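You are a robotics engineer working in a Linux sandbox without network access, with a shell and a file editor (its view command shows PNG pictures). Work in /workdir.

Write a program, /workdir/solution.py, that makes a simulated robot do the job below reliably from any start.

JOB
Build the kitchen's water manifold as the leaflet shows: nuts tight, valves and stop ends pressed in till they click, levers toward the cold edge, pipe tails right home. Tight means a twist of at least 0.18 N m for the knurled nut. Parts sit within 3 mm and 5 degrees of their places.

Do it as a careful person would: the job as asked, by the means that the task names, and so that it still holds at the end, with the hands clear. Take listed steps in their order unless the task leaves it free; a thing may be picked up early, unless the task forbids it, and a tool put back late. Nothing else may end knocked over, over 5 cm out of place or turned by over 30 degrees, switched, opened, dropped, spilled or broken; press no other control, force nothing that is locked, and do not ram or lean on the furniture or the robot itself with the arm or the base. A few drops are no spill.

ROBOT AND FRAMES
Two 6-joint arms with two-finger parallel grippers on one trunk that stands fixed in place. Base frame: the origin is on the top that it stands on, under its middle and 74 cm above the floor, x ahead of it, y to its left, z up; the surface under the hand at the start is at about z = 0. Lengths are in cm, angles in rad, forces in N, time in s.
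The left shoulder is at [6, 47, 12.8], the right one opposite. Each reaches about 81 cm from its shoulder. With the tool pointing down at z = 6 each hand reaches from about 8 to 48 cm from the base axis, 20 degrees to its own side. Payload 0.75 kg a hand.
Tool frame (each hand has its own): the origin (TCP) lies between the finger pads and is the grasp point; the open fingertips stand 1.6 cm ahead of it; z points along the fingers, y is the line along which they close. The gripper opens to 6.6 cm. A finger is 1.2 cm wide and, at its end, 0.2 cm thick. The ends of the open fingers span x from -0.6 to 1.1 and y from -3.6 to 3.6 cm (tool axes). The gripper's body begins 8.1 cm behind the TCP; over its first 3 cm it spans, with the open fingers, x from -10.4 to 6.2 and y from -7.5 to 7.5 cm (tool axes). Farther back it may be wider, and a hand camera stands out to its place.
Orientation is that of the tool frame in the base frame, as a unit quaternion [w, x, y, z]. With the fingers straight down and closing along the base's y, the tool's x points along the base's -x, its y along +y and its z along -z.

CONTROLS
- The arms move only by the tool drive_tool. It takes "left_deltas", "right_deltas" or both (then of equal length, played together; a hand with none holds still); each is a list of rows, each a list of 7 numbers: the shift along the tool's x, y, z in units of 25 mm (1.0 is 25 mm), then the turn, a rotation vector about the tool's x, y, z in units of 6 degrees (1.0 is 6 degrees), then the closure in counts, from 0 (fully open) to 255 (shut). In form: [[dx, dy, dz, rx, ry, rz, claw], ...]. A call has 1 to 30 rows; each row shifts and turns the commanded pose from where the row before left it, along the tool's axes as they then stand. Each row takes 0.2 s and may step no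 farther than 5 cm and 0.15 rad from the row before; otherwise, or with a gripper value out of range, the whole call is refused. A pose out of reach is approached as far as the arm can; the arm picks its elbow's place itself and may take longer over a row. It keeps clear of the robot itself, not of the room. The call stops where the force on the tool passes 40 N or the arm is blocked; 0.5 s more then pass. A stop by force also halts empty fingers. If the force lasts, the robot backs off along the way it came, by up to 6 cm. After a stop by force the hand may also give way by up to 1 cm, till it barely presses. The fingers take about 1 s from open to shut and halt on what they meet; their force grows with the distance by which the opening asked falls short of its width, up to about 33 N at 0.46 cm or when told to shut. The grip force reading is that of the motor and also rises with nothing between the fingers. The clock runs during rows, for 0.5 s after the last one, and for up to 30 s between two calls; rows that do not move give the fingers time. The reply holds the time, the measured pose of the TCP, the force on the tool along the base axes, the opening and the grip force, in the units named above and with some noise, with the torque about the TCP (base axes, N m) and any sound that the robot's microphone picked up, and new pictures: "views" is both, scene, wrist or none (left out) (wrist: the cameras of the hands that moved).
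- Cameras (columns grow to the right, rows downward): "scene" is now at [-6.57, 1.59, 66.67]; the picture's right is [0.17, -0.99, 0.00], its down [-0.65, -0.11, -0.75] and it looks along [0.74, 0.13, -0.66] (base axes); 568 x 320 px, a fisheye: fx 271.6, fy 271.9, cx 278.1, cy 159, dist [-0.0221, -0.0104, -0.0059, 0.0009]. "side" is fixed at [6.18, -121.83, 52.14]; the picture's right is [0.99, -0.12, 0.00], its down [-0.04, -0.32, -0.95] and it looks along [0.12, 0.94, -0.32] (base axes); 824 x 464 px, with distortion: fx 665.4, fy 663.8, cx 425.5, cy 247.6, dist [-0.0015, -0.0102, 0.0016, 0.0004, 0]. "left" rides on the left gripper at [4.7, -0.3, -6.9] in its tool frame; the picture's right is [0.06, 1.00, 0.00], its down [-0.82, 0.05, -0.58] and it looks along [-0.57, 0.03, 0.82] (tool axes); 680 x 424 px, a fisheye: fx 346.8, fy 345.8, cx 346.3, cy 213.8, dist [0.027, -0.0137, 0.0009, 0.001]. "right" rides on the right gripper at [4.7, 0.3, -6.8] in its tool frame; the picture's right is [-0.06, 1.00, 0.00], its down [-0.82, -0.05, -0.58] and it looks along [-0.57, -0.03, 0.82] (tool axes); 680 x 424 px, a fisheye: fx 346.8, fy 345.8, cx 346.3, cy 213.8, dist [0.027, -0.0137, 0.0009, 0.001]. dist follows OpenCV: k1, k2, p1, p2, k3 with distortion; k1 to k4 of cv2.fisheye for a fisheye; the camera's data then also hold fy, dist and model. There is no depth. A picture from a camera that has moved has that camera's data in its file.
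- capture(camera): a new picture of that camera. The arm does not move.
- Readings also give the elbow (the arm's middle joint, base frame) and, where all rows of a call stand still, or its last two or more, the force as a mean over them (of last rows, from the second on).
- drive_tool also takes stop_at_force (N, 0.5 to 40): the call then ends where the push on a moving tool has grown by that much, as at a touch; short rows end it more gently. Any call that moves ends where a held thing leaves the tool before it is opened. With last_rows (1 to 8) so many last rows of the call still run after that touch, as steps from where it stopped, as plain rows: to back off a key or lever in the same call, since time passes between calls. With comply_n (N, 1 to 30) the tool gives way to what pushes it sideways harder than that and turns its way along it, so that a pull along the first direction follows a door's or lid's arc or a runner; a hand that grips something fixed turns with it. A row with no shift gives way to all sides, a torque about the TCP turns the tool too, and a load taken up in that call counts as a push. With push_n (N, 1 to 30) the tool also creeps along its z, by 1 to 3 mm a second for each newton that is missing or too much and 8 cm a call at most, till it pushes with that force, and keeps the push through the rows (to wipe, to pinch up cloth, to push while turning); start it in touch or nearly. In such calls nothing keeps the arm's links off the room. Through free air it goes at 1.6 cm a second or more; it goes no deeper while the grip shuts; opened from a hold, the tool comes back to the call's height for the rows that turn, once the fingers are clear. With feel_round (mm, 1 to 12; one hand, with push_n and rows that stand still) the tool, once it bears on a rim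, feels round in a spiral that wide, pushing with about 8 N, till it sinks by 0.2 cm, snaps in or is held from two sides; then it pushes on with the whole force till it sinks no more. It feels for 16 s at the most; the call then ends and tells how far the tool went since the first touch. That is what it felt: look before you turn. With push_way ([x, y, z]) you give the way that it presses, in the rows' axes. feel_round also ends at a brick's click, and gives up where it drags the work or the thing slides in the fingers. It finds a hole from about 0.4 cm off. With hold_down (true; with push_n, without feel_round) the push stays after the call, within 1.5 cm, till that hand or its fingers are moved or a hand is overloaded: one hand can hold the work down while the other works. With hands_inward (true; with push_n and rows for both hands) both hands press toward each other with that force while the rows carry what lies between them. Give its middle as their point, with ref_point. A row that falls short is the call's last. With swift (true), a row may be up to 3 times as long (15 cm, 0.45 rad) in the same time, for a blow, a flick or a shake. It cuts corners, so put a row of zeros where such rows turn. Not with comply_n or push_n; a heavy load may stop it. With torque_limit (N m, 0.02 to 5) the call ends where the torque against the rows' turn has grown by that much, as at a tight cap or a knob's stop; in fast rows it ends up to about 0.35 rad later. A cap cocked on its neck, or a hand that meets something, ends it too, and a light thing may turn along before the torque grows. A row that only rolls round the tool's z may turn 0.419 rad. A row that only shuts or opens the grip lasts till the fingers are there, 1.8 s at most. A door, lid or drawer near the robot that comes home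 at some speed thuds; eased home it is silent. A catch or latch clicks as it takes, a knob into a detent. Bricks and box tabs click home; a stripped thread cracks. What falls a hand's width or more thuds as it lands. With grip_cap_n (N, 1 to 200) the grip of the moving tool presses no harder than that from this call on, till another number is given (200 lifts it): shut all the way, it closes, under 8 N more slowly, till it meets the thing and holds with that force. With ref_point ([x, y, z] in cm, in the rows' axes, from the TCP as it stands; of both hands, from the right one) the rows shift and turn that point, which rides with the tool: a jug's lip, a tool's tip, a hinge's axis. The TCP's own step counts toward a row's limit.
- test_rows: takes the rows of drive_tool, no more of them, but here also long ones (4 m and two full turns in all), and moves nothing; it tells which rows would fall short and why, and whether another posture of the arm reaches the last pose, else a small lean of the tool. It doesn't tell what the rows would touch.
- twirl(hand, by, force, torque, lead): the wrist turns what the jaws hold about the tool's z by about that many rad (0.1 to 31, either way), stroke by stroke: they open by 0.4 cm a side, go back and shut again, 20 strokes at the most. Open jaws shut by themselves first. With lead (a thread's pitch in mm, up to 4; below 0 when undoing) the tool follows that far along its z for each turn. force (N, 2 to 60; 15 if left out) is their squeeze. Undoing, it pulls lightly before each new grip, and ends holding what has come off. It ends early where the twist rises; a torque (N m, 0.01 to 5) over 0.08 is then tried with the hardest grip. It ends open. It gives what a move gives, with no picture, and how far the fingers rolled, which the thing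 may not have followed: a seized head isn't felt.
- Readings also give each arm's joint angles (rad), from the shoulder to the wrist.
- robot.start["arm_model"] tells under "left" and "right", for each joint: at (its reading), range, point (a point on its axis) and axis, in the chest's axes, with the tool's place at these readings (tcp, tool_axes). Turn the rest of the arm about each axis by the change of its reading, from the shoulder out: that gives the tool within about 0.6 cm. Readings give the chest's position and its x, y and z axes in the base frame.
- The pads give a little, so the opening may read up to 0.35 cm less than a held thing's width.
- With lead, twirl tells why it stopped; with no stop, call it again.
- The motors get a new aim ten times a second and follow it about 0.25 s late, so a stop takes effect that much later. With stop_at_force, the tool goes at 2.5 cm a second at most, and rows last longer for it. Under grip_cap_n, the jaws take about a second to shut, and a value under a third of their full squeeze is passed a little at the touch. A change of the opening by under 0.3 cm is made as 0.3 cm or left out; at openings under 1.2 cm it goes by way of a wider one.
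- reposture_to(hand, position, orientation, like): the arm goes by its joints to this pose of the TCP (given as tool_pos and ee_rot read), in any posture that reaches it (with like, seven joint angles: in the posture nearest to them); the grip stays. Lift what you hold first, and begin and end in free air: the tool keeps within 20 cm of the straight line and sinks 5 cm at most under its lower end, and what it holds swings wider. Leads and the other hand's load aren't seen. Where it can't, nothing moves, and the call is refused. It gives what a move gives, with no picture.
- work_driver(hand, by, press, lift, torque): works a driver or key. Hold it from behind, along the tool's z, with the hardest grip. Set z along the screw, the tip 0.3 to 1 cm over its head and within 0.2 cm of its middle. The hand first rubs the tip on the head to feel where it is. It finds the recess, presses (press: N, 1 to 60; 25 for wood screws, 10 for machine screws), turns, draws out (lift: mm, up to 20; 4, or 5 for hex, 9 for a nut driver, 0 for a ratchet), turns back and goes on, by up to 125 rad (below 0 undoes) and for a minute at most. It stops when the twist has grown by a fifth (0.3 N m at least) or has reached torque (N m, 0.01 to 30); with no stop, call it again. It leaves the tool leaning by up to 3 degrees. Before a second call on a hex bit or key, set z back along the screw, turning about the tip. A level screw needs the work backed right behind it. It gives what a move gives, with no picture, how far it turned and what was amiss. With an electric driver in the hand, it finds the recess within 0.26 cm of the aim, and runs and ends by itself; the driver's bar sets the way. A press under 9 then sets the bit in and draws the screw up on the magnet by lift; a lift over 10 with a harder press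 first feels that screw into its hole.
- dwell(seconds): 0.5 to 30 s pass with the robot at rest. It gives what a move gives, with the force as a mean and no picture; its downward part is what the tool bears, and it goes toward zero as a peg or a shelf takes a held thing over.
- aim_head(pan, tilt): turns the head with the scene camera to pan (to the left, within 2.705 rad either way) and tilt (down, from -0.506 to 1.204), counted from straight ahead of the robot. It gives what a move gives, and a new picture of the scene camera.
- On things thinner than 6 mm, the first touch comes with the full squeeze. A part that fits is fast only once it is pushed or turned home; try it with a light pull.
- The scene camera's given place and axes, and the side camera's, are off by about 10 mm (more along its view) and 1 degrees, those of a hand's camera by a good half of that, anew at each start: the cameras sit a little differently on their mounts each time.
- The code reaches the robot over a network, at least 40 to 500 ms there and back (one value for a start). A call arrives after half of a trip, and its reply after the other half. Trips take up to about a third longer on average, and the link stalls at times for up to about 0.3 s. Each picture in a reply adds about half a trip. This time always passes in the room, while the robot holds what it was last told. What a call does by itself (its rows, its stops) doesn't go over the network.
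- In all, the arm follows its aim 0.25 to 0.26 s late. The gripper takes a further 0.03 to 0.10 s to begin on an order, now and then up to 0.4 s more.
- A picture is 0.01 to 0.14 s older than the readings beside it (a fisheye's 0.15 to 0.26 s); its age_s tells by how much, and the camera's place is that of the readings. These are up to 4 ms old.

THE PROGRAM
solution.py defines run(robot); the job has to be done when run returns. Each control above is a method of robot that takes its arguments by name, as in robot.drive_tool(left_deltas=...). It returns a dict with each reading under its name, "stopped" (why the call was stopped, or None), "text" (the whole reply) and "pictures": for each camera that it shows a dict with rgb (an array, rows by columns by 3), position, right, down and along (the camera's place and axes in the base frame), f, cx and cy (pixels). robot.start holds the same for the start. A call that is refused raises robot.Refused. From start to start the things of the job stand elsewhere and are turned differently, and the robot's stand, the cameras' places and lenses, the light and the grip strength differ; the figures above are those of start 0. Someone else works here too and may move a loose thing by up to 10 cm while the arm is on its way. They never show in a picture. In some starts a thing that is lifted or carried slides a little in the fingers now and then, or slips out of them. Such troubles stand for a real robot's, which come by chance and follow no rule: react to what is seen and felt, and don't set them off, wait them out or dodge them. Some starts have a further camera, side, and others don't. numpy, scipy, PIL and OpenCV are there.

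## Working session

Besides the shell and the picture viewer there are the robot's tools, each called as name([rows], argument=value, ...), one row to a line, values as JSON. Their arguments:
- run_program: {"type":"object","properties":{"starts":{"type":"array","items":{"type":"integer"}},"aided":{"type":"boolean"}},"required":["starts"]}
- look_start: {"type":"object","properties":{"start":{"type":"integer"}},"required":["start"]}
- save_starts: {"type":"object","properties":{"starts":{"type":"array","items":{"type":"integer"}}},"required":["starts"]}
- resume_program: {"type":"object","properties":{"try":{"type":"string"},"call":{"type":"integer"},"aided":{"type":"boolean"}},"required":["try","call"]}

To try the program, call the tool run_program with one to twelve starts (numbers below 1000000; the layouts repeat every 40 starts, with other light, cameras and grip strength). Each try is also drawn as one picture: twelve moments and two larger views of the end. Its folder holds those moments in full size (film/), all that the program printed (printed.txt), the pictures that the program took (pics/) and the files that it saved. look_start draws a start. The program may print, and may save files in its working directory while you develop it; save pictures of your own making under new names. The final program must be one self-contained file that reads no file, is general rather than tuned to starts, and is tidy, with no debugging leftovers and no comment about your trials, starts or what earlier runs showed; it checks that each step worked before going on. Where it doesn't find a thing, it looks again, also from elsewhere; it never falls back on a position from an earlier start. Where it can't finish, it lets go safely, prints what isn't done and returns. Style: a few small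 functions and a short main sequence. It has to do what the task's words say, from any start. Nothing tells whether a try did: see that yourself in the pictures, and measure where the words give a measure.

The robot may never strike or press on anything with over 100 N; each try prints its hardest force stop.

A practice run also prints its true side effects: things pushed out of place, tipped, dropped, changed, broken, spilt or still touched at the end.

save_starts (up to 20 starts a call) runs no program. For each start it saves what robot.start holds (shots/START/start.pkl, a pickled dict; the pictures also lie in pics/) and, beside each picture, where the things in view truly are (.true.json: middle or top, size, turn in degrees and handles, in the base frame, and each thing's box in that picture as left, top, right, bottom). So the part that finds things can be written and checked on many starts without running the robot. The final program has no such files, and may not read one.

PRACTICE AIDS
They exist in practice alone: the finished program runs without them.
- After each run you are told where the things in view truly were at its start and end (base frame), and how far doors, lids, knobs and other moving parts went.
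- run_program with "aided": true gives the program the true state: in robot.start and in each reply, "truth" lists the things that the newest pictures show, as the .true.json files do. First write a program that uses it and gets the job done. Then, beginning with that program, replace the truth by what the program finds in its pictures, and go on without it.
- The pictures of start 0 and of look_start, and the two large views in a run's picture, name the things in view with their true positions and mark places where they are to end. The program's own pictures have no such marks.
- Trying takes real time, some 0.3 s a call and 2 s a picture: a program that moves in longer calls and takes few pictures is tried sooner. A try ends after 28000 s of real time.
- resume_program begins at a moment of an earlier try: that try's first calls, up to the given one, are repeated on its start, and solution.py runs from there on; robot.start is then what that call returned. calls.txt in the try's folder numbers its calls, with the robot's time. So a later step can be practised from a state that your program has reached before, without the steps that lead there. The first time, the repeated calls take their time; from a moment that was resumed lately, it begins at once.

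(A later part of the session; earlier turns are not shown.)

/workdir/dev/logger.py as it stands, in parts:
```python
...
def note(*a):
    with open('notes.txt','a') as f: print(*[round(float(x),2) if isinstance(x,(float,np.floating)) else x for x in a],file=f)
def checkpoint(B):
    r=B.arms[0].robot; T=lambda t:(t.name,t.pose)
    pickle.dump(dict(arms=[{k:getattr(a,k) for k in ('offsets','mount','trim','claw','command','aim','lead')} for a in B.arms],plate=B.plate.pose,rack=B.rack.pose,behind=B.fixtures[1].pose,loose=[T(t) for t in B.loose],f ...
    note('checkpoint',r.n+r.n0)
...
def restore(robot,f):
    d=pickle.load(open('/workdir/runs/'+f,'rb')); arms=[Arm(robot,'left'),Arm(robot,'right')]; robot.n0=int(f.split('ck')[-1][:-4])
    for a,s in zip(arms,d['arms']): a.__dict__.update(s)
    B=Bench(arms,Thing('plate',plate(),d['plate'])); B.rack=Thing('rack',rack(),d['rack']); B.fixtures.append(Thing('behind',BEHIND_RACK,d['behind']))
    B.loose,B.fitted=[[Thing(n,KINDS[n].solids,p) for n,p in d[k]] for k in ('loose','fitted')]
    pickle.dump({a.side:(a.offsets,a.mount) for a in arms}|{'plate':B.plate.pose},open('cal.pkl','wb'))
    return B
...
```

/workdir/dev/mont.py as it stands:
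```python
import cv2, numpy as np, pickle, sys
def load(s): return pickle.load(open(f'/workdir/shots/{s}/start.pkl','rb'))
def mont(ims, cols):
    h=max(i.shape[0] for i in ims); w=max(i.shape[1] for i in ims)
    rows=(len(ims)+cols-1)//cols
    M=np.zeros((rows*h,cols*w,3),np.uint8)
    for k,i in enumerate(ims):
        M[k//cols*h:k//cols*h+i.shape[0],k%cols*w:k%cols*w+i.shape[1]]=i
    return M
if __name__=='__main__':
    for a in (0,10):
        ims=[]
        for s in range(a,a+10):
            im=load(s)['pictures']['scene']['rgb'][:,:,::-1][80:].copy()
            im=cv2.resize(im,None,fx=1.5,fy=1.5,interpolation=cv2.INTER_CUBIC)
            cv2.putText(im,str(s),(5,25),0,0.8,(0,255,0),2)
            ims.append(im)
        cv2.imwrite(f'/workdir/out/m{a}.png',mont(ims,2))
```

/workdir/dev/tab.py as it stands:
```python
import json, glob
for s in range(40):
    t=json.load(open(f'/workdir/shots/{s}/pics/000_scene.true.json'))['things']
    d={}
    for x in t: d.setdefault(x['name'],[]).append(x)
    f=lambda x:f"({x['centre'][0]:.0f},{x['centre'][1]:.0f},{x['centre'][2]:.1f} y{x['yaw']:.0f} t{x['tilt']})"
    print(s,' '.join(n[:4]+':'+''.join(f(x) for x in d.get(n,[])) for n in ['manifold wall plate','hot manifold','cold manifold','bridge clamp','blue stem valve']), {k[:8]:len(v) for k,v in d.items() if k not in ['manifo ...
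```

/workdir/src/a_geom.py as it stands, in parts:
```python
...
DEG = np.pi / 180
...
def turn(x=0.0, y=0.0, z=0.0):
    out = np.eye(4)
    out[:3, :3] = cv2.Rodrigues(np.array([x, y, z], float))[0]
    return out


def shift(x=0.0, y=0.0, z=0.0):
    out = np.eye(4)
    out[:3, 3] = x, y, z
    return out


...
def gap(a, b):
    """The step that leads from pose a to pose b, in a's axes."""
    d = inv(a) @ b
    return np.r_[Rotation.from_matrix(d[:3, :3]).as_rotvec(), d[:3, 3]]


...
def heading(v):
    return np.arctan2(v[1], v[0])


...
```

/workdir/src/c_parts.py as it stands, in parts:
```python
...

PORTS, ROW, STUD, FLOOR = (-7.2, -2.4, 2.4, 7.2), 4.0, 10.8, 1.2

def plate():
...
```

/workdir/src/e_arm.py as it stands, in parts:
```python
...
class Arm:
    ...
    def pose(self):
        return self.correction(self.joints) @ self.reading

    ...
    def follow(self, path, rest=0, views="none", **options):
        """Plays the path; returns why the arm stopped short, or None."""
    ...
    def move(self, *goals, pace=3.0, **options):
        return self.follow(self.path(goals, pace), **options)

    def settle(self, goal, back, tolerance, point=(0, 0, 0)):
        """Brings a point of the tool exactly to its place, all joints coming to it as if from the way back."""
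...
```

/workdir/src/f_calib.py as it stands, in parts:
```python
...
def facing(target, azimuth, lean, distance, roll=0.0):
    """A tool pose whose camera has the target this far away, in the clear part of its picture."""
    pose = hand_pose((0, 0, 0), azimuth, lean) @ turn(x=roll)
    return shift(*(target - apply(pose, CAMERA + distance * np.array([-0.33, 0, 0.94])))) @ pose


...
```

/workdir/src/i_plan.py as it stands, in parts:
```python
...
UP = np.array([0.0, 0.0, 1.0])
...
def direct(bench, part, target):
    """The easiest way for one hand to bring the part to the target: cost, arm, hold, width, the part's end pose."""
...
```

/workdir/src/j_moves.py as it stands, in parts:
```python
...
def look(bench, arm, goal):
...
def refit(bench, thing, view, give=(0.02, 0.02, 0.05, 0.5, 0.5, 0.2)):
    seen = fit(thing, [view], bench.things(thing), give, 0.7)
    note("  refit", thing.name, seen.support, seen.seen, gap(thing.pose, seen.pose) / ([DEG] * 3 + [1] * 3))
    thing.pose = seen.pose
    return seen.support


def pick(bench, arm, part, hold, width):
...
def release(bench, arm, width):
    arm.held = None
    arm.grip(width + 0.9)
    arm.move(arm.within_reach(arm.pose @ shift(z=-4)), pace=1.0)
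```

```bash
cd /workdir; cat src/f_calib.py src/g_kinds.py src/h_bench.py src/i_plan.py src/j_moves.py
```

```text
# ---------------------------------------------------------------- calibration

WORKPLACE = np.array([28.0, 4.0, 0.0])
PLATE_MARKS = [("red", 0.81), ("blue", 0.81)]
MOUNT_SPREAD = np.array([0.5 * DEG] * 3 + [0.5, 0.5, 1.0])
OFFSET_SPREAD = np.array([1.2, 0.4, 0.4, 3, 3, 3]) * DEG


def sight_fingers(view):
    starts = [view.fingers.at(view.tool @ shift(x, 0, z)) for x in (-0.7, 0.7) for z in (-1.6, 0, 1.6)]
    return max((fit(start, [view], give=[0.02] * 3 + [1] * 3, reach=1.0) for start in starts), key=lambda f: f.support)


def sight_plate(view, guess, doubt, yaws):
    area = [(middle - doubt, middle + doubt) for middle in guess.pose[:2, 3]]
    poses = search(guess.at(np.eye(4)), PLATE_MARKS, [view], area, yaws, 3)
    fits = [fit(guess.at(pose), [view], give=[0.1] * 3 + [2] * 3, reach=0.9) for _, pose in poses]
    return max((f for f in fits if f.support > 0.7 and f.seen > 100), key=lambda f: f.support * f.seen, default=None)


def adjust(arms, plate, sightings):
    """Finds the joint offsets, the camera mounts and the plate's pose that explain the sightings best."""
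    def settle(x):
        plate.pose = flat @ shift(*x[:2]) @ turn(z=x[2])
        for arm, own in zip(arms, x[3:].reshape(-1, 12)):
            arm.offsets, arm.mount = own[:6], step(own[6:])

    def misses(x):
        settle(x)
        return np.concatenate([
            root @ gap(view.told @ view.arm.mount @ seen,
                       view.reading if name == "fingers" else inv(view.arm.correction(view.joints)) @ plate.pose)
            for view, name, seen, root in sightings])

    flat = shift(*plate.pose[:2, 3]) @ turn(z=heading(plate.pose[:, 0]))
    spread = np.concatenate([[10, 10, 0.5]] + [OFFSET_SPREAD, MOUNT_SPREAD] * len(arms))
    x = np.zeros(len(spread))
    for _ in range(8):
        x, _ = improve(lambda x: misses(x) / 6, x, spread, 0.4)
    return misses(x)


def sighting(view, thing):
    floor = np.diag([0.1 * DEG] * 3 + [0.02] * 3) ** 2
    doubt = inv(thing.certainty + 1e-3 * np.eye(6)) + floor
    return view, thing.name, inv(view.pose) @ thing.pose, np.linalg.cholesky(inv(doubt)).T


def facing(target, azimuth, lean, distance, roll=0.0):
    """A tool pose whose camera has the target this far away, in the clear part of its picture."""
    pose = hand_pose((0, 0, 0), azimuth, lean) @ turn(x=roll)
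    return shift(*(target - apply(pose, CAMERA + distance * np.array([-0.33, 0, 0.94])))) @ pose


TOUR = [(0, .45, 0), (-.7, .1, .3), (-1.5, -.1, -.3), (-1.6, .4, .2), (-.6, -.4, 0), (0, .1, -.35), (.7, -.3, .3),
        (1.6, .1, -.3), (1.5, -.4, .2), (.7, .5, 0), (.2, .6, .3), (-.4, .6, -.3)]


def calibrate(arms):
    """Each hand looks at its own fingers, and at the plate from many sides. Returns the plate."""
    board, sightings, known = Thing("plate", plate(), shift(*WORKPLACE)), [], False
    for arm in arms:
        arm.park()
    for arm in arms:
        views = []
        for swing, lean, roll in TOUR * 2:
            middle = board.pose[:3, 3]
            goal = arm.within_reach(facing(middle, heading(middle - arm.shoulder) + swing, lean, 27, roll))
            if len(views) == len(TOUR) or arm.room(goal) < 0 or (goal @ shift(z=-HAND))[0, 3] < 14:
                continue
            arm.move(goal, rest=2, views="wrist")
            view = View(arm)
            if len(views) < 2:
                sightings.append(sighting(view, sight_fingers(view)))
                adjust(arms, board, sightings)
                view.place()
            yaws = heading(board.pose[:, 0]) + np.arange(-8, 9, 4) * DEG if known else np.arange(0, 360, 5) * DEG
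            seen = sight_plate(view, board, 7 if known else 20, yaws)
            if seen:
                board.pose, known = seen.pose, True
                views.append(view)
                sightings.append(sighting(view, seen))
                misses = adjust(arms, board, sightings)
                note("cal", arm.side, round(seen.support, 2), seen.seen, np.median(abs(misses)), abs(misses).max())
        arm.park()
    return board


# ---------------------------------------------------------------- kinds of parts

def turns(every, span=360):
    return np.arange(0, span, every) * DEG


def lying(radius, length, roll=0):
    return shift(z=radius) @ turn(y=np.pi / 2) @ turn(z=roll) @ shift(z=-length / 2)


class Kind:
    """A part's shape and number; the ways it may rest, each a pose, marks and yaws for search(); the turns that
    leave it looking the same; and the pinches that hold it, each a point, a width and azimuths of the hand."""

    def __init__(self, name, solids, count, rests, symmetry, pinches):
        self.name, self.solids, self.count, self.rests, self.pinches = name, solids, count, rests, pinches
        self.symmetry = [turn(z=angle) for angle in symmetry]
        self.points = skin(solids, 0.8)


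def manifold_kind(name, colour):
    return Kind(name, manifold(colour), 1, [(shift(z=1), [(colour, 5.1), ("brass", 2.5)], turns(3))], [0],
                [((0, 0, 1.9), 2.6, turns(180))])


def valve_kind(colour):
    rests = [(shift(z=1.2), [(colour, 6.3), ("white", 5.7)], turns(10))]
    rests += [(lying(1.3, 6, roll), [(colour, 1.3), ("white", 1.3)], turns(10)) for roll in turns(180)]
    return Kind(colour + " valve", valve(colour), 3, rests, [0], [((0, 0, 5.0), 2.6, turns(15))])


KINDS = {kind.name: kind for kind in (
    manifold_kind("hot manifold", "red"), manifold_kind("cold manifold", "blue"), valve_kind("red"), valve_kind("blue"),
    Kind("clamp", clamp(), 2, [(shift(z=0.4), [("white", 1.79)], turns(5, 180))], turns(180), [((0, 0, 1.9), 2.0, turns(180))]),
    Kind("nut", nut(), 2, [(shift(z=0.4), [("black", 1.5)], [0])], turns(15), [((0, 0, 1.9), 2.4, turns(15))]),
    Kind("stop end", stop_end(), 2, [(shift(z=1.2), [("black", 3.6)], [0])], turns(15), [((0, 0, 3.2), 2.4, turns(15))]),
    Kind("pipe", pipe(), 6, [(shift(z=0.8), [("copper", 5)], [0])], turns(15), [((0, 0, 5.8), 1.5, turns(15))]))}


# ---------------------------------------------------------------- the bench and what is on it

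AREA = ((10, 56), (-58, 64))
LOOKOUTS = {"left": [(32, 54, -90), (32, 40, -90), (32, 27, -80), (40, 38, 0), (29, 34, -20), (24, 12, -55)],
            "right": [(27, -48, 85), (27, -35, 90), (27, -22, 80), (29, -40, 10), (25, -24, 35), (24, -6, 60)]}
ROBOT_FEET = [rod(6.5, (0, 70), sides=12)] + [rod(radius, (0, top), at=shift(6, y), sides=12)
                                               for y in (47, -47) for radius, top in ((10.3, 2), (7, 8), (5, 40))]
BEHIND_RACK = [block((11, 32), (-17, 13), (0, 7)), block((14, 30), (-15, 11), (7, 11)),
               Solid([(x, y, z) for y in (16, 51) for x, z in ((17.5, 0), (31, 20), (40, 0))])]


def middle(thing):
    return apply(thing.pose, (thing.low + thing.high) / 2)


def upright(thing):
    return thing.pose[2, 2] > 0.9


def best_views(views, point, count=3):
    def worth(view):
        return view.sample(view.pixels(point[None, None]), view.clear)[0, 0] * unit(point - view.pose[:3, 3])[2] ** 6
    return sorted(views, key=worth, reverse=True)[:count]


class Bench:
    """What is known of the things on the bench."""

    def __init__(self, arms, plate):
        self.arms, self.plate = arms, plate
        self.fixtures = [Thing("robot", ROBOT_FEET, np.eye(4))]
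        self.rack, self.loose, self.fitted = None, [], []

    def things(self, *but):
        return [thing for thing in [self.plate, self.rack, *self.fitted, *self.loose] if thing and thing not in but]

    def obstacles(self, *but):
        return self.things(*but) + self.fixtures

    def candidates(self, kind, views, area):
        for rest, marks, yaws in kind.rests:
            shape = Thing(kind.name, kind.solids, rest)
            guesses = [shape.at(pose) for _, pose in search(shape, marks, views, area, yaws, 60)]
            for guess in [guess for guess in guesses if self.is_free(guess, self.fitted)][:kind.count + 5]:
                give = (0.04, 0.04, 0.2, 1, 1, 0.4) if upright(guess) else (0.1, 0.1, 0.3, 1, 1, 1)
                yield fit(guess, best_views(views, middle(guess)), self.things(*self.loose), give, 0.7)

    def is_free(self, thing, others):
        core = apply(thing.pose, np.linspace(thing.low, thing.high, 7)[2:5])
        return clearance(np.maximum(core, (-99, -99, 0.1)), others + self.fixtures) > 0

    def find_rack(self, views):
        def worth(found):
            holes = apply(found[1], np.insert(HOLES, 2, 1, 1))
            return found[0] + 0.1 * sum(norm(holes - part.pose[:3, 3], axis=1).min() < 1 for part in self.loose)

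        shape = Thing("rack", rack(), np.eye(4))
        found = search(shape, [("hole", RACK_TOP + 0.01)], views, ((14, 44), (-45, -10)), np.arange(-14, 15, 2) * DEG, 6)
        self.rack = shape.at(max(found, key=worth)[1]) if found else self.rack

    def recognise(self, views):
        """Takes the best-supported candidates that do not overlap as the loose parts."""
        self.rack or self.find_rack(views)
        found = [thing for kind in KINDS.values() if self.missing(kind, self.fitted) for thing in self.candidates(kind, views, AREA)]
        self.loose = []
        for thing in sorted(found, key=lambda thing: -thing.support):
            known = self.fitted + self.loose
            if thing.support > 0.5 and self.missing(KINDS[thing.name], known) and self.is_free(thing, known):
                self.loose.append(thing)
        self.find_rack(views)
        if len(self.fixtures) == 1:
            self.fixtures.append(Thing("tray and leaflet", BEHIND_RACK, self.rack.pose))

    @staticmethod
    def missing(kind, things):
        return kind.count - sum(thing.name == kind.name for thing in things)

    def survey(self):
        views = []
        for arm in self.arms:
            for x, y, azimuth in LOOKOUTS[arm.side]:
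                arm.move(arm.within_reach(facing(np.array([x, y, 0]), azimuth * DEG, 0.1, 34)), rest=2, views="wrist")
                views.append(View(arm))
            arm.park()
        self.recognise(views)


# ---------------------------------------------------------------- planning

PAD = shift(x=-0.25)
UP = np.array([0.0, 0.0, 1.0])


def holds(kind, lean):
    """The ways to pinch a part with this lean: the tool's pose in the part's frame, and the width there."""
    return [(hand_pose(point, azimuth, lean) @ PAD, width) for point, width, azimuths in kind.pinches for azimuth in azimuths]


def strain(bench, arm, tool, width, part):
    """How awkward it is for the hand to come to, or to leave, a part at this pose; infinite if it cannot."""
    room = min(arm.room(pose) for pose in (tool, tool @ shift(z=-3), shift(z=3.5) @ tool))
    if room < 0:
        return np.inf
    points = hand_points(round(width + 0.8, 1))
    free = min(clearance(apply(tool @ shift(z=-back), points), bench.obstacles(part) + extra)
               for back, extra in ((0, []), (2, [])))
    own = clearance(apply(tool, points) + (0, 0, 9), [part.at(shift(z=9) @ part.pose)]) if False else 1
    if free < 0.1 or own < 0.1:
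        return np.inf
    return 2 * max(0, 0.3 - room) + max(0, 1 - free) + 0.05 * abs(arm.joints_for(tool)[5])


def direct(bench, part, target):
    """The easiest way for one hand to bring the part to the target: cost, arm, hold, width, the part's end pose."""
    kind, best = KINDS[part.name], (np.inf,)
    for lean in np.array([0, 8, 16, 24, 32, 40]) * DEG:
        for arm in bench.arms:
            known = {}
            for hold, width in holds(kind, lean):
                cost = 3 * lean + strain(bench, arm, part.pose @ hold, width, part)
                if part.name.endswith("valve"):
                    cost += 0.3 * (1 + hold[1, 0]) + 9 * (abs(hold[1, 1]) > 0.75)
                for symmetry in kind.symmetry if cost < best[0] else ():
                    tool = target @ symmetry @ hold
                    key = (tool.round(2) + 0).tobytes()
                    if key not in known:
                        known[key] = strain(bench, arm, tool, width, part)
                    if cost + known[key] < best[0]:
                        best = (cost + known[key], arm, hold, width, symmetry)
    return best


# ---------------------------------------------------------------- moves

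def lifted(arm, pose, height):
    return arm.within_reach(shift(z=max(0, height - pose[2, 3])) @ pose)


def travel(bench, arm, goal, **options):
    """Goes to the goal by the lowest way that keeps the hand, and what it holds, clear of everything."""
    points = hand_points(round(arm.opening, 1))
    if arm.held:
        points = np.vstack([points, apply(inv(arm.hold), KINDS[arm.held.name].points)])
    start, obstacles, best = arm.pose_at(arm.aim), bench.obstacles(arm.held), (-np.inf, None)
    ends = [(pose[:3, 3], clearance(apply(pose, points), obstacles)) for pose in (start, goal)]
    for height, hub in [(0, None)] + [(h, hub) for hub in (None, (30, 18 * arm.sign)) for h in (10, 13, 16, 20, 24, 28)]:
        stops = [lifted(arm, start, height), lifted(arm, goal, height), goal]
        if hub:
            turned = [shift(*hub, height) @ hand_pose((0, 0, 0), heading(-pose[:3, 0])) for pose in (start, goal)]
            stops[1:1] = turned
        path = arm.path(stops, 2.5)
        poses = [arm.pose_at(q) for q in path]
        spare = min(clearance(apply(pose, points), obstacles) - min([1.5] + [free - 0.3 + 0.2 * norm(pose[:3, 3] - end) for end, free in ends])
                    for pose in poses)
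        if min(map(arm.room, poses)) < -0.1:
            spare -= 5
        best = max(best, (spare, path), key=lambda pair: pair[0])
        if spare >= 0:
            break
    note("  travel", height, hub, best[0], len(best[1]))
    return arm.follow(best[1], **options)


def look(bench, arm, goal):
    travel(bench, arm, arm.within_reach(goal), rest=2, views="wrist")
    view = View(arm)
    if arm.held:
        seen = fit(arm.held, [view], bench.things(arm.held), (0.05, 0.05, 0.05, 0.3, 0.3, 0.3), 0.5)
        note("  held", seen.support, seen.seen, gap(arm.held.pose, seen.pose) / ([DEG] * 3 + [1] * 3))
        arm.held.pose, arm.hold = seen.pose, inv(seen.pose) @ arm.pose
    return view


def refit(bench, thing, view, give=(0.02, 0.02, 0.05, 0.5, 0.5, 0.2)):
    seen = fit(thing, [view], bench.things(thing), give, 0.7)
    note("  refit", thing.name, seen.support, seen.seen, gap(thing.pose, seen.pose) / ([DEG] * 3 + [1] * 3))
    thing.pose = seen.pose
    return seen.support


def pick(bench, arm, part, hold, width):
    arm.grip(FULL_OPENING)
    refit(bench, part, look(bench, arm, part.pose @ hold @ shift(z=-7)))
    tool = part.pose @ hold
    arm.grip(width + 1.4)
    arm.settle(tool @ shift(z=-3), -2 * tool[:3, 2], 0.15)
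    arm.move(tool, pace=0.6)
    note("  at", gap(tool, arm.pose) / ([DEG] * 3 + [1] * 3), arm.force)
    arm.grip(0)
    arm.held, arm.hold = part, inv(part.pose) @ arm.pose
    note("  gripped", arm.opening, gap(tool, arm.pose) / ([DEG] * 3 + [1] * 3), arm.force)
    arm.move(shift(z=3.5) @ tool, pace=0.7)
    note("  lifted", arm.opening, gap(shift(z=3.5) @ tool, arm.pose) / ([DEG] * 3 + [1] * 3), arm.force)


def release(bench, arm, width):
    arm.held = None
    arm.grip(width + 0.9)
    arm.move(arm.within_reach(arm.pose @ shift(z=-4)), pace=1.0)
```

```bash
cd /workdir; cat dev/lib.py dev/logger.py dev/e9.py dev/build.sh dev/t5.py; cat runs/012_start6/notes.txt | tail -40; ls runs/012_start6
```

```text
import glob, pickle, sys, json
sys.path.insert(0,'/workdir/dev')
for _f in sorted(glob.glob('/workdir/src/[a-x]_*.py')): exec(compile(open(_f).read(),_f,'exec'))
from mont import mont, load
np.set_printoptions(precision=2, suppress=True, linewidth=200)
class Fake:
    def __init__(s,start): s.start=start
def loadrun(d):
    d=glob.glob(f'/workdir/runs/{d}*')[0] if not d.startswith('/') else d
    log=pickle.load(open(d+'/log.pkl','rb'))
    files={c:sorted(glob.glob(d+f'/pics/*_{c}.png'),key=lambda f:int(f.split('/')[-1].split('_')[0])) for c in ('left','right','scene','side')}
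    for n,kw,r in log:
        for c,p in r['pictures'].items(): p['file']=files[c].pop(0)
    return log
def mkview(arm,r):
    p=r['pictures'][arm.side]
    if 'rgb' not in p: p['rgb']=cv2.imread(p['file'])[:,:,::-1]
    arm.take(r); return View(arm)
def overlay(view,things,others=(),zoom=1,crop=None,reach=0.1,gamma=.75):
    im=(255*(view.rgb[:,:,::-1]/255)**gamma).astype(np.uint8); im=cv2.resize(im,None,fx=zoom,fy=zoom,interpolation=cv2.INTER_CUBIC); P=[]
    for t in things:
        e=Edges(view,t,[o for o in list(things)+list(others) if o is not t]); e.seek(t.pose,reach); uv=view.pixels(apply(t.pose,e.points)); P.append(uv)
        m=np.full(len(uv),9.); m[e.found]=e.misses(t.pose)
        for u,k in zip(uv,m): cv2.circle(im,(int((u[0]+.5)*zoom),int((u[1]+.5)*zoom)),1 if zoom>1.5 else 0,(0,255,0) if abs(k)<1.2 else (255,0,255),-1)
    if crop:
        c=(view.pixels(np.mean([apply(t.pose,np.vstack([s.corners for s in t.solids])).mean(0) for t in things],0))*zoom)
        im=cv2.getRectSubPix(im,crop,(float(c[0]),float(c[1])))
    return im
def save(ims,cols,name='a'): cv2.imwrite(f'/workdir/out/{name}.png',mont(ims,cols))
def note(*a): print(*a)
def runviews(d,first=0):
    log=loadrun(d); st=log[0][2]; arms={s:Arm(Fake(st),s) for s in ('left','right')}
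    cal=pickle.load(open(glob.glob(f'/workdir/runs/{d}*')[0]+'/cal.pkl','rb'))
    for s,a in arms.items(): a.offsets,a.mount=cal[s]
    V=[]
    for i,(n,kw,r) in enumerate(log):
        for s in r['pictures']:
            if s in arms and i>first and n!='capture': v=mkview(arms[s],r); v.call=i; V.append(v)
    return V,cal,log
def ortho(v,pose,xr,yr,res=.02,gamma=.7,grid=1):
    X=np.stack(np.meshgrid(np.arange(xr[0],xr[1],res),np.arange(yr[1],yr[0],-res),[0.]),-1)[:,:,0]
    o=cv2.remap(v.rgb,v.pixels(apply(pose,X)).astype(np.float32),None,cv2.INTER_CUBIC); o=(255*np.clip(o/255,0,1)**gamma).astype(np.uint8)[:,:,::-1].copy()
    for x in np.arange(np.ceil(xr[0]),xr[1],grid):
        u=int((x-xr[0])/res); cv2.putText(o,'%g'%x,(u-4,12),0,.35,(0,255,0))
        for y in np.arange(np.ceil(yr[0]),yr[1],grid): cv2.circle(o,(u,int((yr[1]-y)/res)),1,(0,255,0),-1)
    for y in np.arange(np.ceil(yr[0]),yr[1],grid): cv2.putText(o,'%g'%y,(0,int((yr[1]-y)/res)+3),0,.35,(0,255,0))
    return o

import pickle, sys, time, traceback
np.set_printoptions(precision=2, suppress=True, linewidth=200)
class Logger:
    def __init__(s,robot):
        s._r=robot; s.start=robot.start; s.Refused=robot.Refused; s.log=[('start',{},s.strip(robot.start))]; s.truth=robot.start.get('truth'); s.n=0
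    def strip(s,r):
        r=dict(r); r['pictures']={k:{a:b for a,b in v.items() if a!='rgb'} for k,v in r.get('pictures',{}).items()}; return r
    def __getattr__(s,n):
        def f(**kw):
            r=getattr(s._r,n)(**kw); s.log.append((n,kw,s.strip(r))); s.truth=r.get('truth',s.truth); s.n+=1; return r
        return f
    def save(s): pickle.dump(s.log,open('log.pkl','wb'))
def run(robot):
    robot=Logger(robot)
    try: main(robot)
    finally: robot.save()
NOTES=[]
def note(*a):
    with open('notes.txt','a') as f: print(*[round(float(x),2) if isinstance(x,(float,np.floating)) else x for x in a],file=f)
def checkpoint(B):
    r=B.arms[0].robot; T=lambda t:(t.name,t.pose)
    pickle.dump(dict(arms=[{k:getattr(a,k) for k in ('offsets','mount','trim','claw','command','aim','lead')} for a in B.arms],plate=B.plate.pose,rack=B.rack.pose,behind=B.fixtures[1].pose,loose=[T(t) for t in B.loose],fitted=[T(t) for t in B.fitted]),open('ck%d.pkl'%(r.n+getattr(r,'n0',0)),'wb'))
    note('checkpoint',r.n+r.n0)
Logger.n0=0
def restore(robot,f):
    d=pickle.load(open('/workdir/runs/'+f,'rb')); arms=[Arm(robot,'left'),Arm(robot,'right')]; robot.n0=int(f.split('ck')[-1][:-4])
    for a,s in zip(arms,d['arms']): a.__dict__.update(s)
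    B=Bench(arms,Thing('plate',plate(),d['plate'])); B.rack=Thing('rack',rack(),d['rack']); B.fixtures.append(Thing('behind',BEHIND_RACK,d['behind']))
    B.loose,B.fitted=[[Thing(n,KINDS[n].solids,p) for n,p in d[k]] for k in ('loose','fitted')]
    pickle.dump({a.side:(a.offsets,a.mount) for a in arms}|{'plate':B.plate.pose},open('cal.pkl','wb'))
    return B
def begin(robot):
    arms=[Arm(robot,'left'),Arm(robot,'right')]; B=Bench(arms,calibrate(arms)); B.survey(); checkpoint(B)
    pickle.dump({a.side:(a.offsets,a.mount) for a in arms}|{'plate':B.plate.pose},open('cal.pkl','wb'))
    return B
U=np.array([DEG]*3+[1]*3)
def descend(arm,target,hs):
    for h in hs:
        s=arm.move(shift(z=h)@target@arm.hold,pace=.3); note('  down',h,gap(target,arm.held.pose)/U,arm.force,s and s[:40],[k for k in ('click','thud','crack') if k in arm.reply['text']])
        if s: break
def main(robot):
    B=begin(robot)
    for name,y in (('hot manifold',4),('cold manifold',-4)):
        part=[t for t in B.loose if t.name==name][0]; local=shift(0,y,1.2)
        c,arm,hold,width,sym=direct(B,part,B.plate.pose@local); note(name,c,arm.side,hold[:3,0])
        pick(B,arm,part,hold,width)
        v=look(B,arm,shift(z=6)@B.plate.pose@local@arm.hold); refit(B,B.plate,v)
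        T=B.plate.pose@local
        arm.settle(shift(z=2.2)@T@arm.hold,2*UP,.1); descend(arm,T,(1.2,.4,0,-.3))
        release(B,arm,width); B.loose.remove(part); B.fitted.append(part)
        v=look(B,arm,facing(T[:3,3]+(0,0,3),heading(-arm.pose[:3,0]),0,22)); refit(B,B.plate,v); refit(B,part,v,(.03,.03,.05,.5,.5,.5)); note('result',gap(B.plate.pose@local,part.pose)/U)
        checkpoint(B)
#!/bin/bash
# usage: build.sh [experiment.py]
cd /workdir
if [ -n "$1" ]; then cat src/[a-x]_*.py dev/logger.py "$@" > solution.py; else cat src/*.py > solution.py; fi
from lib import *
import time
print(len(hand_points(3.0)),{k:len(v.points) for k,v in KINDS.items()})
for run in sys.argv[1:]:
    V,cal,log=runviews(run,28); t=time.time()
    B=Bench([V[0].arm,V[-1].arm],Thing('plate',plate(),cal['plate'])); B.recognise(V)
    print(run,'%.0fs'%(time.time()-t),len(B.loose),'rack',B.rack.pose[:2,3],' '.join('%s %.2f(%.0f,%.0f,%.1f)'%(f.name[:6],f.support,*f.pose[:3,3]) for f in sorted(B.loose,key=lambda f:f.name)))
    pickle.dump((B.plate.pose,B.rack.pose,[(f.name,f.pose) for f in B.loose]),open(f'../out/world_{run}.pkl','wb'))
  settle [-0.21 -0.12 -0.22] [ 0.02 -0.01 -0.52 -0.66  0.44  0.43] [ 1.  1.  1. -1. -1.  1.] [ 0.02 -0.01 -0.52 -0.66  0.44  0.43]
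  settle [-0.03  0.01 -0.08] [ 0.02 -0.01 -0.12  0.09  0.21 -0.2 ] [ 1.  1.  1. -1. -1.  1.] [ 0.04 -0.01 -0.64 -0.57  0.65  0.23]
  at [ 0.02 -0.28  0.29 -0.04 -0.07 -0.12] [ 1.5 -2.   4.5]
  gripped 2.57 [ 0.01 -0.27  0.27 -0.07 -0.08  0.04] [0.4 0.1 7.4]
  lifted 2.57 [ 0.38 -0.09  0.2   0.04 -0.23  0.06] [ -1.5   0.1 -12.4]
  travel 10 None 0.5 26
  held 0.78 248 [ 0.3  -0.54 -0.64  0.08 -0.08 -0.1 ]
  refit plate 0.97 148 [ 0.56 -0.49  0.17 -0.05 -0.14  0.01]
  settle [-0.06  0.19 -0.27] [-0.21 -0.28 -0.22  0.6  -0.07 -0.54] [ 1.  1.  1. -1. -1.  1.] [-0.17 -0.29 -0.85  0.03  0.59 -0.32]
  settle [ 0.07 -0.04  0.11] [ 0.08  0.01  0.07 -0.09 -0.07  0.09] [ 1.  1.  1. -1. -1.  1.] [-0.08 -0.28 -0.78 -0.06  0.52 -0.23]
  down 1.2 [-0.05 -0.07  0.19  0.    0.03  1.31] [ 1.1 -2.2 -0.9] None []
  down 0.4 [ 0.19 -0.01 -0.09 -0.03  0.08  0.43] [ 1.1 -2.3 -1.5] None []
  down 0 [ 0.19 -0.25 -0.18 -0.   -0.    0.2 ] [ 2.1 -1.5  0.6] None []
  down -0.3 [ 0.19 -0.25 -0.18 -0.01 -0.01  0.17] [ 0.6 -0.3 12.4] None []
  travel 0 None 0.3 7
  refit plate 0.88 250 [ 0.7   0.11 -0.21 -0.1   0.07  0.01]
  refit hot manifold 0.84 188 [-0.63 -0.65  0.02  0.14  0.08 -0.31]
result [-1.15 -1.01  0.05  0.22  0.01 -0.19]
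checkpoint 60
cold manifold 0.43 left [-1.  0. -0.]
  travel 0 None 0.5 24
  refit cold manifold 0.79 218 [ 0.89  0.72  0.08 -0.1   0.15  0.17]
  settle [ 0.06 -0.14  0.34] [ 0.23  0.65  0.13 -0.56 -0.14  0.63] [ 1.  1.  1. -1. -1.  1.] [ 0.14  0.38 -0.65 -0.62  0.39  0.4 ]
  at [-0.01 -0.06  0.13 -0.12  0.04 -0.02] [ 2.2 -1.4  4.5]
  gripped 2.57 [-0.01 -0.04  0.13 -0.13 -0.01  0.07] [ 1.9 -0.8 11.3]
  lifted 2.57 [ 0.25 -0.23  0.02  0.   -0.13  0.01] [ -1.   -0.2 -11.8]
  travel 10 None 0.5 25
  held 0.64 261 [-0.42 -0.16 -0.05  0.12 -0.04 -0.12]
  refit plate 0.93 63 [-1.24 -0.03  0.19  0.05  0.02  0.01]
  settle [-0.02  0.18 -0.63] [-0.2  -0.58 -0.21  0.82  0.08 -0.51] [-1.  1.  1.  1. -1.  1.] [-0.06 -0.21 -0.87  0.2   0.46 -0.1 ]
  settle [ 0.03 -0.02 -0.  ] [ 0.08 -0.18  0.3  -0.21 -0.32 -0.16] [-1.  1.  1.  1. -1.  1.] [ 0.02 -0.39 -0.56 -0.01  0.14 -0.26]
  down 1.2 [0.09 0.19 0.42 0.01 0.09 1.23] [ 0.8 -3.4 -0.5] None []
  down 0.4 [-0.27 -0.04  0.14  0.06 -0.02  0.49] [ 2.2 -4.6  0.7] None []
  down 0 [-0.38 -0.05  0.18  0.05 -0.03  0.26] [ 1.7 -3.1  1.7] None []
  down -0.3 [-0.37  0.07  0.29  0.04 -0.02  0.15] [-0.3  1.1  8.8] None []
  travel 0 None 0.3 7
  refit plate 0.97 174 [-0.23 -0.18 -0.01 -0.04  0.04  0.05]
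  refit cold manifold 0.72 192 [-0.24  0.51 -0.27  0.03  0.02  0.1 ]
result [-0.39  0.76  0.03  0.12 -0.04  0.19]
checkpoint 77
cal.pkl
calls.txt
ck42.pkl
ck60.pkl
ck77.pkl
film
film.png
log.pkl
notes.txt
pics
printed.txt
solution.py
```

View /workdir/start0/pics/000_scene.png

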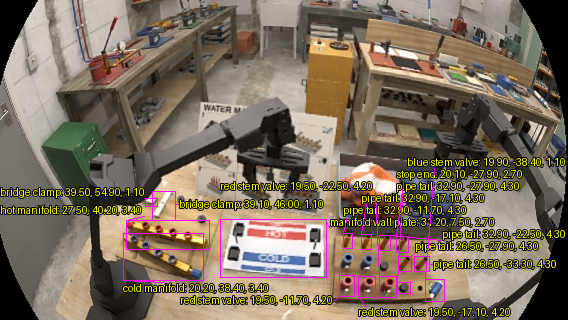

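```bash
cd /workdir; sed -i 's/10.8, 1.2$/10.8, 1.4/' src/c_parts.py; grep -n "^PORTS" src/c_parts.py; cd dev; python3 - <<'E'
from lib import *
d=pickle.load(open('../runs/012_start6/ck77.pkl','rb'))
print(d['plate'][:3,3],heading(d['plate'][:,0])/DEG)
for n,p in d['loose']+d['fitted']: print(n,p[:3,3],p[:3,2],round(heading(p[:,0])/DEG))
E
python3 tab.py | head -50
```

```text
23:PORTS, ROW, STUD, FLOOR = (-7.2, -2.4, 2.4, 7.2), 4.0, 10.8, 1.4
[28.93  7.14  0.07] 8.51510333945108
clamp [39.32 41.51  0.81] [-0.06 -0.01  1.  ] 91
clamp [46.86 50.07  0.09] [-0.05 -0.01  1.  ] 114
nut [47.01 32.81  0.69] [-0.  0.  1.] 0
nut [41.12 23.1   0.83] [ 0. -0.  1.] 0
stop end [ 32.24 -27.25   1.12] [-0.   -0.01  1.  ] 1
pipe [ 38.48 -16.34   0.81] [-0. -0.  1.] 11
pipe [ 32.23 -32.77   0.71] [0.   0.01 1.  ] 11
red valve [ 25.76 -21.92   1.1 ] [ 0.   -0.01  1.  ] -86
red valve [ 25.86 -27.39   1.17] [-0. -0.  1.] -88
stop end [ 25.86 -32.83   1.01] [-0.  0.  1.] 1
pipe [ 38.64 -27.02   0.78] [-0.   -0.01  1.  ] -5
pipe [ 39.01 -32.43   0.45] [-0.01 -0.    1.  ] 5
red valve [ 25.68 -16.55   1.14] [ 0.   -0.01  1.  ] -87
pipe [ 38.52 -21.69   0.91] [-0. -0.  1.] -7
pipe [ 32.42 -38.05   0.7 ] [-0.01 -0.    1.  ] 7
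blue valve [ 25.87 -45.06   1.23] [-1.    0.04  0.02] -87
blue valve [ 32.41 -21.56   1.18] [-0.03 -0.05  1.  ] -87
blue valve [ 32.28 -16.13   1.15] [-0.01 -0.05  1.  ] -86
hot manifold [28.56 11.07  1.12] [-0.02 -0.01  1.  ] 8
cold manifold [29.64  3.17  1.48] [0.   0.01 1.  ] 9
0 mani:(31,8,2.7 y-86 t0) hot :(28,40,3.4 y-90 t0) cold:(20,38,3.4 y79 t0) brid:(39,46,1.1 y-179 t4)(40,55,1.1 y-96 t4) blue:(20,-38,1.1 y49 t90) {'pipe tai': 6, 'red stem': 3, 'stop end': 1}
1 mani:(25,11,2.7 y-171 t0) hot :(28,40,3.4 y-90 t0) cold:(21,50,3.2 y83 t3) brid:(35,54,1.1 y-96 t4)(42,49,1.1 y120 t4) blue:(22,-40,1.1 y-62 t90) {'pipe tai': 6, 'red stem': 3, 'stop end': 1}
2 mani:(23,10,2.7 y175 t0) hot :(28,40,3.4 y-90 t0) cold:(21,40,3.4 y-90 t0) brid:(34,30,1.1 y74 t4)(40,46,1.5 y-90 t0) blue:(15,-34,1.3 y-26 t90) {'pipe tai': 6, 'red stem': 3, 'stop end': 1}
3 mani:(33,4,2.7 y-86 t0) hot :(32,35,3.4 y-90 t0) cold:(26,35,3.4 y-90 t0) brid:(40,41,1.5 y-90 t0)(46,42,1.5 y-112 t0) blue:(23,-47,1.1 y-92 t90) {'pipe tai': 6, 'red stem': 3, 'stop end': 1}
4 mani:(20,-1,2.7 y-1 t0) hot :(27,40,3.3 y82 t2) cold:(21,37,3.4 y-88 t0) brid:(34,41,1.5 y-90 t0)(42,46,1.1 y-93 t4) blue:(20,-43,1.1 y60 t90) {'pipe tai': 6, 'red stem': 3, 'stop end': 1}
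5 mani:(23,4,2.7 y-19 t0) hot :(32,34,3.4 y91 t0) cold:(25,41,3.3 y-82 t2) brid:(40,41,1.5 y-90 t0)(45,41,1.5 y-90 t0) blue:(26,-44,1.4 y79 t90) {'pipe tai': 6, 'red stem': 3, 'stop end': 1}
6 mani:(29,7,2.7 y7 t0) hot :(32,35,3.4 y-90 t0) cold:(26,35,3.4 y-90 t0) brid:(40,41,1.5 y-90 t0)(47,49,0.7 y113 t0) blue:(22,-45,1.1 y-94 t90) {'pipe tai': 6, 'red stem': 3, 'stop end': 1}
7 mani:(30,13,2.7 y-6 t0) hot :(32,40,3.4 y-90 t0) cold:(26,40,3.4 y-90 t0) brid:(40,46,1.5 y-90 t0)(48,50,1.1 y147 t4) blue:(27,-38,1.1 y84 t90) {'pipe tai': 6, 'red stem': 3, 'stop end': 1}
8 mani:(27,8,2.7 y-90 t0) hot :(28,40,3.4 y-90 t0) cold:(21,40,3.4 y-90 t0) brid:(33,44,1.5 y-75 t0)(42,55,0.7 y127 t0) blue:(19,-38,1.3 y90 t90) {'pipe tai': 6, 'red stem': 3, 'stop end': 1}
9 mani:(21,8,2.7 y73 t0) hot :(28,40,3.4 y-90 t0) cold:(21,40,3.4 y-90 t0) brid:(34,46,1.5 y-90 t0)(42,54,1.1 y-104 t4) blue:(22,-43,1.1 y-120 t90) {'pipe tai': 6, 'red stem': 3, 'stop end': 1}
10 mani:(28,-2,2.7 y-96 t0) hot :(33,32,3.4 y-79 t0) cold:(26,30,3.4 y-90 t0) brid:(46,45,1.1 y8 t4)(45,36,1.5 y-90 t0) blue:(19,-46,1.4 y-161 t90) {'pipe tai': 6, 'red stem': 3, 'stop end': 1}
11 mani:(35,4,2.7 y-77 t0) hot :(32,35,3.4 y-90 t0) cold:(26,35,3.4 y-90 t0) brid:(40,41,1.5 y-90 t0)(48,39,1.1 y-179 t4) blue:(23,-45,1.1 y60 t90) {'pipe tai': 6, 'red stem': 3, 'stop end': 1}
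12 mani:(26,7,2.7 y12 t0) hot :(28,40,3.4 y-90 t0) cold:(21,40,3.4 y-90 t0) brid:(34,46,1.5 y-90 t0)(43,43,1.1 y-40 t4) blue:(23,-39,1.1 y80 t90) {'pipe tai': 6, 'red stem': 3, 'stop end': 1}
13 mani:(30,9,2.7 y-101 t0) hot :(28,40,3.4 y-90 t0) cold:(18,40,3.4 y-95 t0) brid:(35,39,1.5 y-104 t0)(41,53,1.1 y-123 t4) blue:(23,-41,1.1 y86 t90) {'pipe tai': 6, 'red stem': 3, 'stop end': 1}
14 mani:(26,8,2.7 y15 t0) hot :(28,40,3.4 y-90 t0) cold:(21,40,3.4 y-90 t0) brid:(34,46,1.5 y-90 t0)(43,50,1.1 y-124 t4) blue:(23,-43,1.1 y-178 t90) {'pipe tai': 6, 'red stem': 3, 'stop end': 1}
15 mani:(26,8,2.7 y-94 t0) hot :(28,40,3.4 y-90 t0) cold:(21,40,3.4 y-90 t0) brid:(32,38,1.5 y-81 t0)(42,49,1.1 y-54 t4) blue:(20,-41,1.1 y151 t90) {'pipe tai': 6, 'red stem': 3, 'stop end': 1}
16 mani:(29,0,2.7 y164 t0) hot :(32,35,3.4 y-90 t0) cold:(24,38,3.3 y-105 t1) brid:(40,41,1.5 y-90 t0)(45,41,1.5 y-90 t0) blue:(20,-47,1.1 y-136 t90) {'pipe tai': 6, 'red stem': 3, 'stop end': 1}
17 mani:(31,-6,2.7 y-84 t0) hot :(32,25,3.4 y-90 t0) cold:(26,25,3.4 y-90 t0) brid:(42,28,1.5 y-20 t0)(48,37,1.1 y-161 t4) blue:(21,-52,1.3 y-10 t90) {'pipe tai': 6, 'red stem': 3, 'stop end': 1}
18 mani:(32,4,2.7 y-83 t0) hot :(28,35,3.4 y-90 t0) cold:(21,35,3.4 y-90 t0) brid:(34,41,1.5 y-90 t0)(41,48,1.1 y-81 t4) blue:(22,-48,1.1 y-165 t90) {'pipe tai': 6, 'red stem': 3, 'stop end': 1}
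19 mani:(29,3,2.7 y-18 t0) hot :(32,35,3.4 y-90 t0) cold:(25,39,3.3 y86 t2) brid:(39,45,1.1 y-90 t4)(42,36,1.5 y-179 t0) blue:(18,-36,1.1 y134 t90) {'pipe tai': 6, 'red stem': 3, 'stop end': 1}
20 mani:(30,2,2.7 y-11 t0) hot :(32,35,3.4 y-90 t0) cold:(24,42,3.4 y-107 t2) brid:(48,47,1.1 y164 t4)(48,38,1.1 y-24 t4) blue:(24,-45,1.4 y60 t90) {'pipe tai': 6, 'red stem': 3, 'stop end': 1}
21 mani:(30,2,2.7 y171 t0) hot :(32,35,3.4 y-90 t0) cold:(23,34,3.4 y-96 t0) brid:(41,44,1.5 y91 t0)(48,49,0.7 y121 t0) blue:(28,-50,1.1 y-128 t90) {'pipe tai': 6, 'red stem': 3, 'stop end': 1}
22 mani:(29,4,2.7 y154 t0) hot :(32,35,3.4 y-90 t0) cold:(25,34,3.4 y104 t0) brid:(40,41,1.5 y-90 t0)(45,41,1.5 y-90 t0) blue:(28,-46,1.1 y-158 t90) {'pipe tai': 6, 'red stem': 3, 'stop end': 1}
23 mani:(27,7,2.7 y-92 t0) hot :(27,43,3.4 y-100 t0) cold:(21,40,3.4 y-90 t0) brid:(39,55,1.1 y7 t4)(40,46,1.5 y-90 t0) blue:(25,-38,1.1 y49 t90) {'pipe tai': 6, 'red stem': 3, 'stop end': 1}
24 mani:(24,5,2.7 y-167 t0) hot :(32,35,3.4 y-90 t0) cold:(27,42,3.4 y-84 t2) brid:(38,35,1.5 y103 t0)(47,48,1.1 y-109 t4) blue:(20,-41,1.3 y-3 t90) {'pipe tai': 6, 'red stem': 3, 'stop end': 1}
25 mani:(27,4,2.7 y-5 t0) hot :(32,35,3.4 y-90 t0) cold:(23,44,3.3 y-70 t3) brid:(40,48,1.1 y112 t4)(45,41,1.5 y-90 t0) blue:(21,-48,1.1 y-129 t90) {'pipe tai': 6, 'red stem': 3, 'stop end': 1}
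26 mani:(34,3,2.7 y-83 t0) hot :(31,34,3.4 y90 t0) cold:(25,36,3.4 y-88 t0) brid:(37,27,1.5 y-94 t0)(40,44,1.5 y-95 t0) blue:(27,-48,1.1 y-85 t90) {'pipe tai': 6, 'red stem': 3, 'stop end': 1}
27 mani:(25,3,2.7 y-103 t0) hot :(32,35,3.4 y-90 t0) cold:(26,35,3.4 y-90 t0) brid:(39,48,1.1 y-100 t4)(47,46,1.1 y-128 t4) blue:(24,-44,1.1 y-89 t90) {'pipe tai': 6, 'red stem': 3, 'stop end': 1}
28 mani:(32,3,2.7 y-98 t0) hot :(32,34,3.4 y-90 t0) cold:(25,34,3.4 y-90 t0) brid:(39,45,1.1 y78 t4)(46,40,1.5 y70 t0) blue:(20,-45,1.1 y-151 t90) {'pipe tai': 6, 'red stem': 3, 'stop end': 1}
29 mani:(33,-2,2.7 y-80 t0) hot :(32,32,3.4 y-91 t0) cold:(23,42,3.2 y-69 t3) brid:(38,41,1.1 y100 t4)(50,41,0.7 y-82 t180) blue:(28,-51,1.1 y-67 t90) {'pipe tai': 6, 'red stem': 3, 'stop end': 1}
30 mani:(30,0,2.7 y1 t0) hot :(31,44,3.2 y-92 t3) cold:(25,34,3.4 y-92 t0) brid:(39,40,1.5 y-92 t0)(45,40,1.5 y-92 t0) blue:(31,-46,1.1 y-5 t90) {'pipe tai': 6, 'red stem': 3, 'stop end': 1}
31 mani:(33,-1,2.7 y93 t0) hot :(32,30,3.4 y-90 t0) cold:(26,30,3.4 y-90 t0) brid:(40,36,1.5 y-90 t0)(45,45,1.1 y-88 t4) blue:(31,-53,1.1 y1 t90) {'pipe tai': 6, 'red stem': 3, 'stop end': 1}
32 mani:(29,3,2.7 y-99 t0) hot :(32,37,3.4 y-90 t0) cold:(25,37,3.4 y-90 t0) brid:(39,46,1.1 y93 t4)(48,43,1.1 y46 t4) blue:(24,-38,4.2 y-90 t0) {'pipe tai': 6, 'red stem': 3, 'stop end': 1}
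33 mani:(26,11,2.7 y-10 t0) hot :(30,46,3.4 y-88 t2) cold:(23,41,3.4 y-93 t0) brid:(38,30,1.1 y-91 t4)(44,44,1.5 y64 t0) blue:(28,-39,1.1 y130 t90) {'pipe tai': 6, 'red stem': 3, 'stop end': 1}
34 mani:(32,1,2.7 y-9 t0) hot :(32,35,3.4 y-90 t0) cold:(28,40,3.3 y90 t2) brid:(40,50,1.1 y-55 t4)(47,37,1.1 y147 t4) blue:(25,-49,1.1 y-28 t90) {'pipe tai': 6, 'red stem': 3, 'stop end': 1}
35 mani:(23,13,2.7 y12 t0) hot :(28,40,3.4 y-90 t0) cold:(21,40,3.4 y-90 t0) brid:(34,46,1.5 y-90 t0)(40,46,1.5 y-90 t0) blue:(21,-42,1.1 y17 t90) {'pipe tai': 6, 'red stem': 3, 'stop end': 1}
36 mani:(30,2,2.7 y24 t0) hot :(33,40,3.3 y-98 t2) cold:(26,35,3.4 y-90 t0) brid:(40,41,1.5 y-90 t0)(45,45,1.1 y66 t4) blue:(24,-46,1.1 y73 t90) {'pipe tai': 6, 'red stem': 3, 'stop end': 1}
37 mani:(30,10,2.7 y-83 t0) hot :(28,40,3.4 y-90 t0) cold:(21,40,3.4 y-90 t0) brid:(34,51,1.1 y105 t4)(42,50,0.7 y-69 t0) blue:(19,-42,1.1 y-8 t90) {'pipe tai': 6, 'red stem': 3, 'stop end': 1}
38 mani:(27,6,2.7 y-7 t0) hot :(32,37,3.4 y-89 t0) cold:(27,39,3.3 y94 t0) brid:(38,38,1.5 y100 t0)(48,37,1.1 y82 t4) blue:(26,-47,1.1 y5 t90) {'pipe tai': 6, 'red stem': 3, 'stop end': 1}
39 mani:(28,4,2.7 y11 t0) hot :(33,40,3.3 y88 t2) cold:(23,41,3.4 y71 t0) brid:(40,41,1.5 y-90 t0)(47,41,1.1 y-120 t4) blue:(22,-47,1.1 y-82 t90) {'pipe tai': 6, 'red stem': 3, 'stop end': 1}
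```

```bash
cd /workdir; cat > dev/e10.py <<'E'
def sounds(arm): 
    return [l for l in arm.reply['text'].split('\n') if not l.startswith(('left_','right_','time','chest','head','truth'))]
def descend(arm,target,hs):
    for h in hs:
        s=arm.move(shift(z=h)@target@arm.hold,pace=.3); note('  down',h,gap(target,arm.held.pose)/U,arm.force,s and s[:40],[k for k in ('click','thud','crack') if k in arm.reply['text']])
        if s: break
def main(robot):
    B=restore(robot,'012_start6/ck77.pkl')
    for t,y in zip(B.fitted,(4,-4)): t.pose=B.plate.pose@shift(0,y,1.4)
    for x in (-10.8,10.8):
        part=[t for t in B.loose if t.name=='clamp'][0]; local=shift(x,0,3.1)@turn(z=np.pi/2)
        c,arm,hold,width,sym=direct(B,part,B.plate.pose@local); note('clamp',c,arm.side,hold[:3,0]); local=local@sym
        pick(B,arm,part,hold,width)
        v=look(B,arm,shift(z=4)@B.plate.pose@local@arm.hold); refit(B,B.plate,v,(.005,.005,.05,.5,.5,.1))
        T=B.plate.pose@local
        arm.settle(shift(z=2.2)@T@arm.hold,2*UP,.1); descend(arm,T,(1.6,1.2,.8,.4,0,-.3))
        arm.follow([arm.aim],views='wrist'); note(sounds(arm))
        release(B,arm,width); B.loose.remove(part); B.fitted.append(part)
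        v=look(B,arm,facing(T[:3,3]+(0,0,1),heading(-arm.pose[:3,0]),0,16)); refit(B,B.plate,v,(.005,.005,.05,.5,.5,.1)); refit(B,part,v,(.03,.03,.05,.5,.5,.5)); note('result',gap(B.plate.pose@local,part.pose)/U)
        checkpoint(B)
E
dev/build.sh dev/e10.py
```

```text
(no output)
```

resume_program(try="012_start6", call=77, aided=true)

```text
start 6: the program ran to its end; ended at 396 s after 42 calls; force stops 0; side effects: none; picture: runs/013_start6/film.png
truly, at the start (base frame, cm): manifold wall plate middle [28.6, 7.0, 2.7], turned 7.0 degrees; hot manifold middle [32.5, 35.1, 3.4], turned -90.0 degrees; cold manifold middle [25.7, 35.1, 3.4], turned -90.0 degrees; pipe tail middle [31.5, -32.9, 4.3], turned 180.0 degrees; pipe tail middle [31.5, -38.3, 4.3], turned 180.0 degrees; pipe tail middle [37.9, -16.7, 4.3], turned 180.0 degrees; pipe tail middle [37.9, -22.1, 4.3], turned 180.0 degrees; pipe tail middle [37.9, -27.5, 4.3], turned 180.0 degrees; pipe tail middle [37.9, -32.9, 4.3], turned 180.0 degrees; bridge clamp middle [39.5, 41.1, 1.5], turned -90.0 degrees; bridge clamp middle [47.2, 49.4, 0.7], turned 113.0 degrees; red stem valve middle [24.5, -16.7, 4.2], turned -90.0 degrees; red stem valve middle [24.5, -22.1, 4.2], turned -90.0 degrees; red stem valve middle [24.5, -27.5, 4.2], turned -90.0 degrees; stop end middle [25.1, -32.9, 2.7], turned 180.0 degrees; blue stem valve middle [21.9, -45.4, 1.1], turned -94.0 degrees
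truly, at the end (base frame, cm): manifold wall plate middle [28.6, 7.0, 2.7], turned 7.0 degrees; hot manifold middle [26.5, 10.7, 3.6], turned 7.0 degrees; cold manifold middle [27.5, 2.9, 3.6], turned 7.0 degrees; pipe tail middle [31.5, -32.9, 4.3], turned 180.0 degrees; pipe tail middle [31.5, -38.3, 4.3], turned 180.0 degrees; pipe tail middle [37.9, -16.7, 4.3], turned 180.0 degrees; pipe tail middle [37.9, -22.1, 4.3], turned 180.0 degrees; pipe tail middle [37.9, -27.5, 4.3], turned 180.0 degrees; pipe tail middle [37.9, -32.9, 4.3], turned 180.0 degrees; bridge clamp middle [18.0, 5.6, 3.8], turned -83.0 degrees; bridge clamp middle [39.4, 8.4, 3.8], turned 97.0 degrees; red stem valve middle [24.5, -16.7, 4.2], turned -90.0 degrees; red stem valve middle [24.5, -22.1, 4.2], turned -90.0 degrees; red stem valve middle [24.5, -27.5, 4.2], turned -90.0 degrees; stop end middle [25.1, -32.9, 2.7], turned 180.0 degrees; blue stem valve middle [21.9, -45.4, 1.1], turned -94.0 degrees
```

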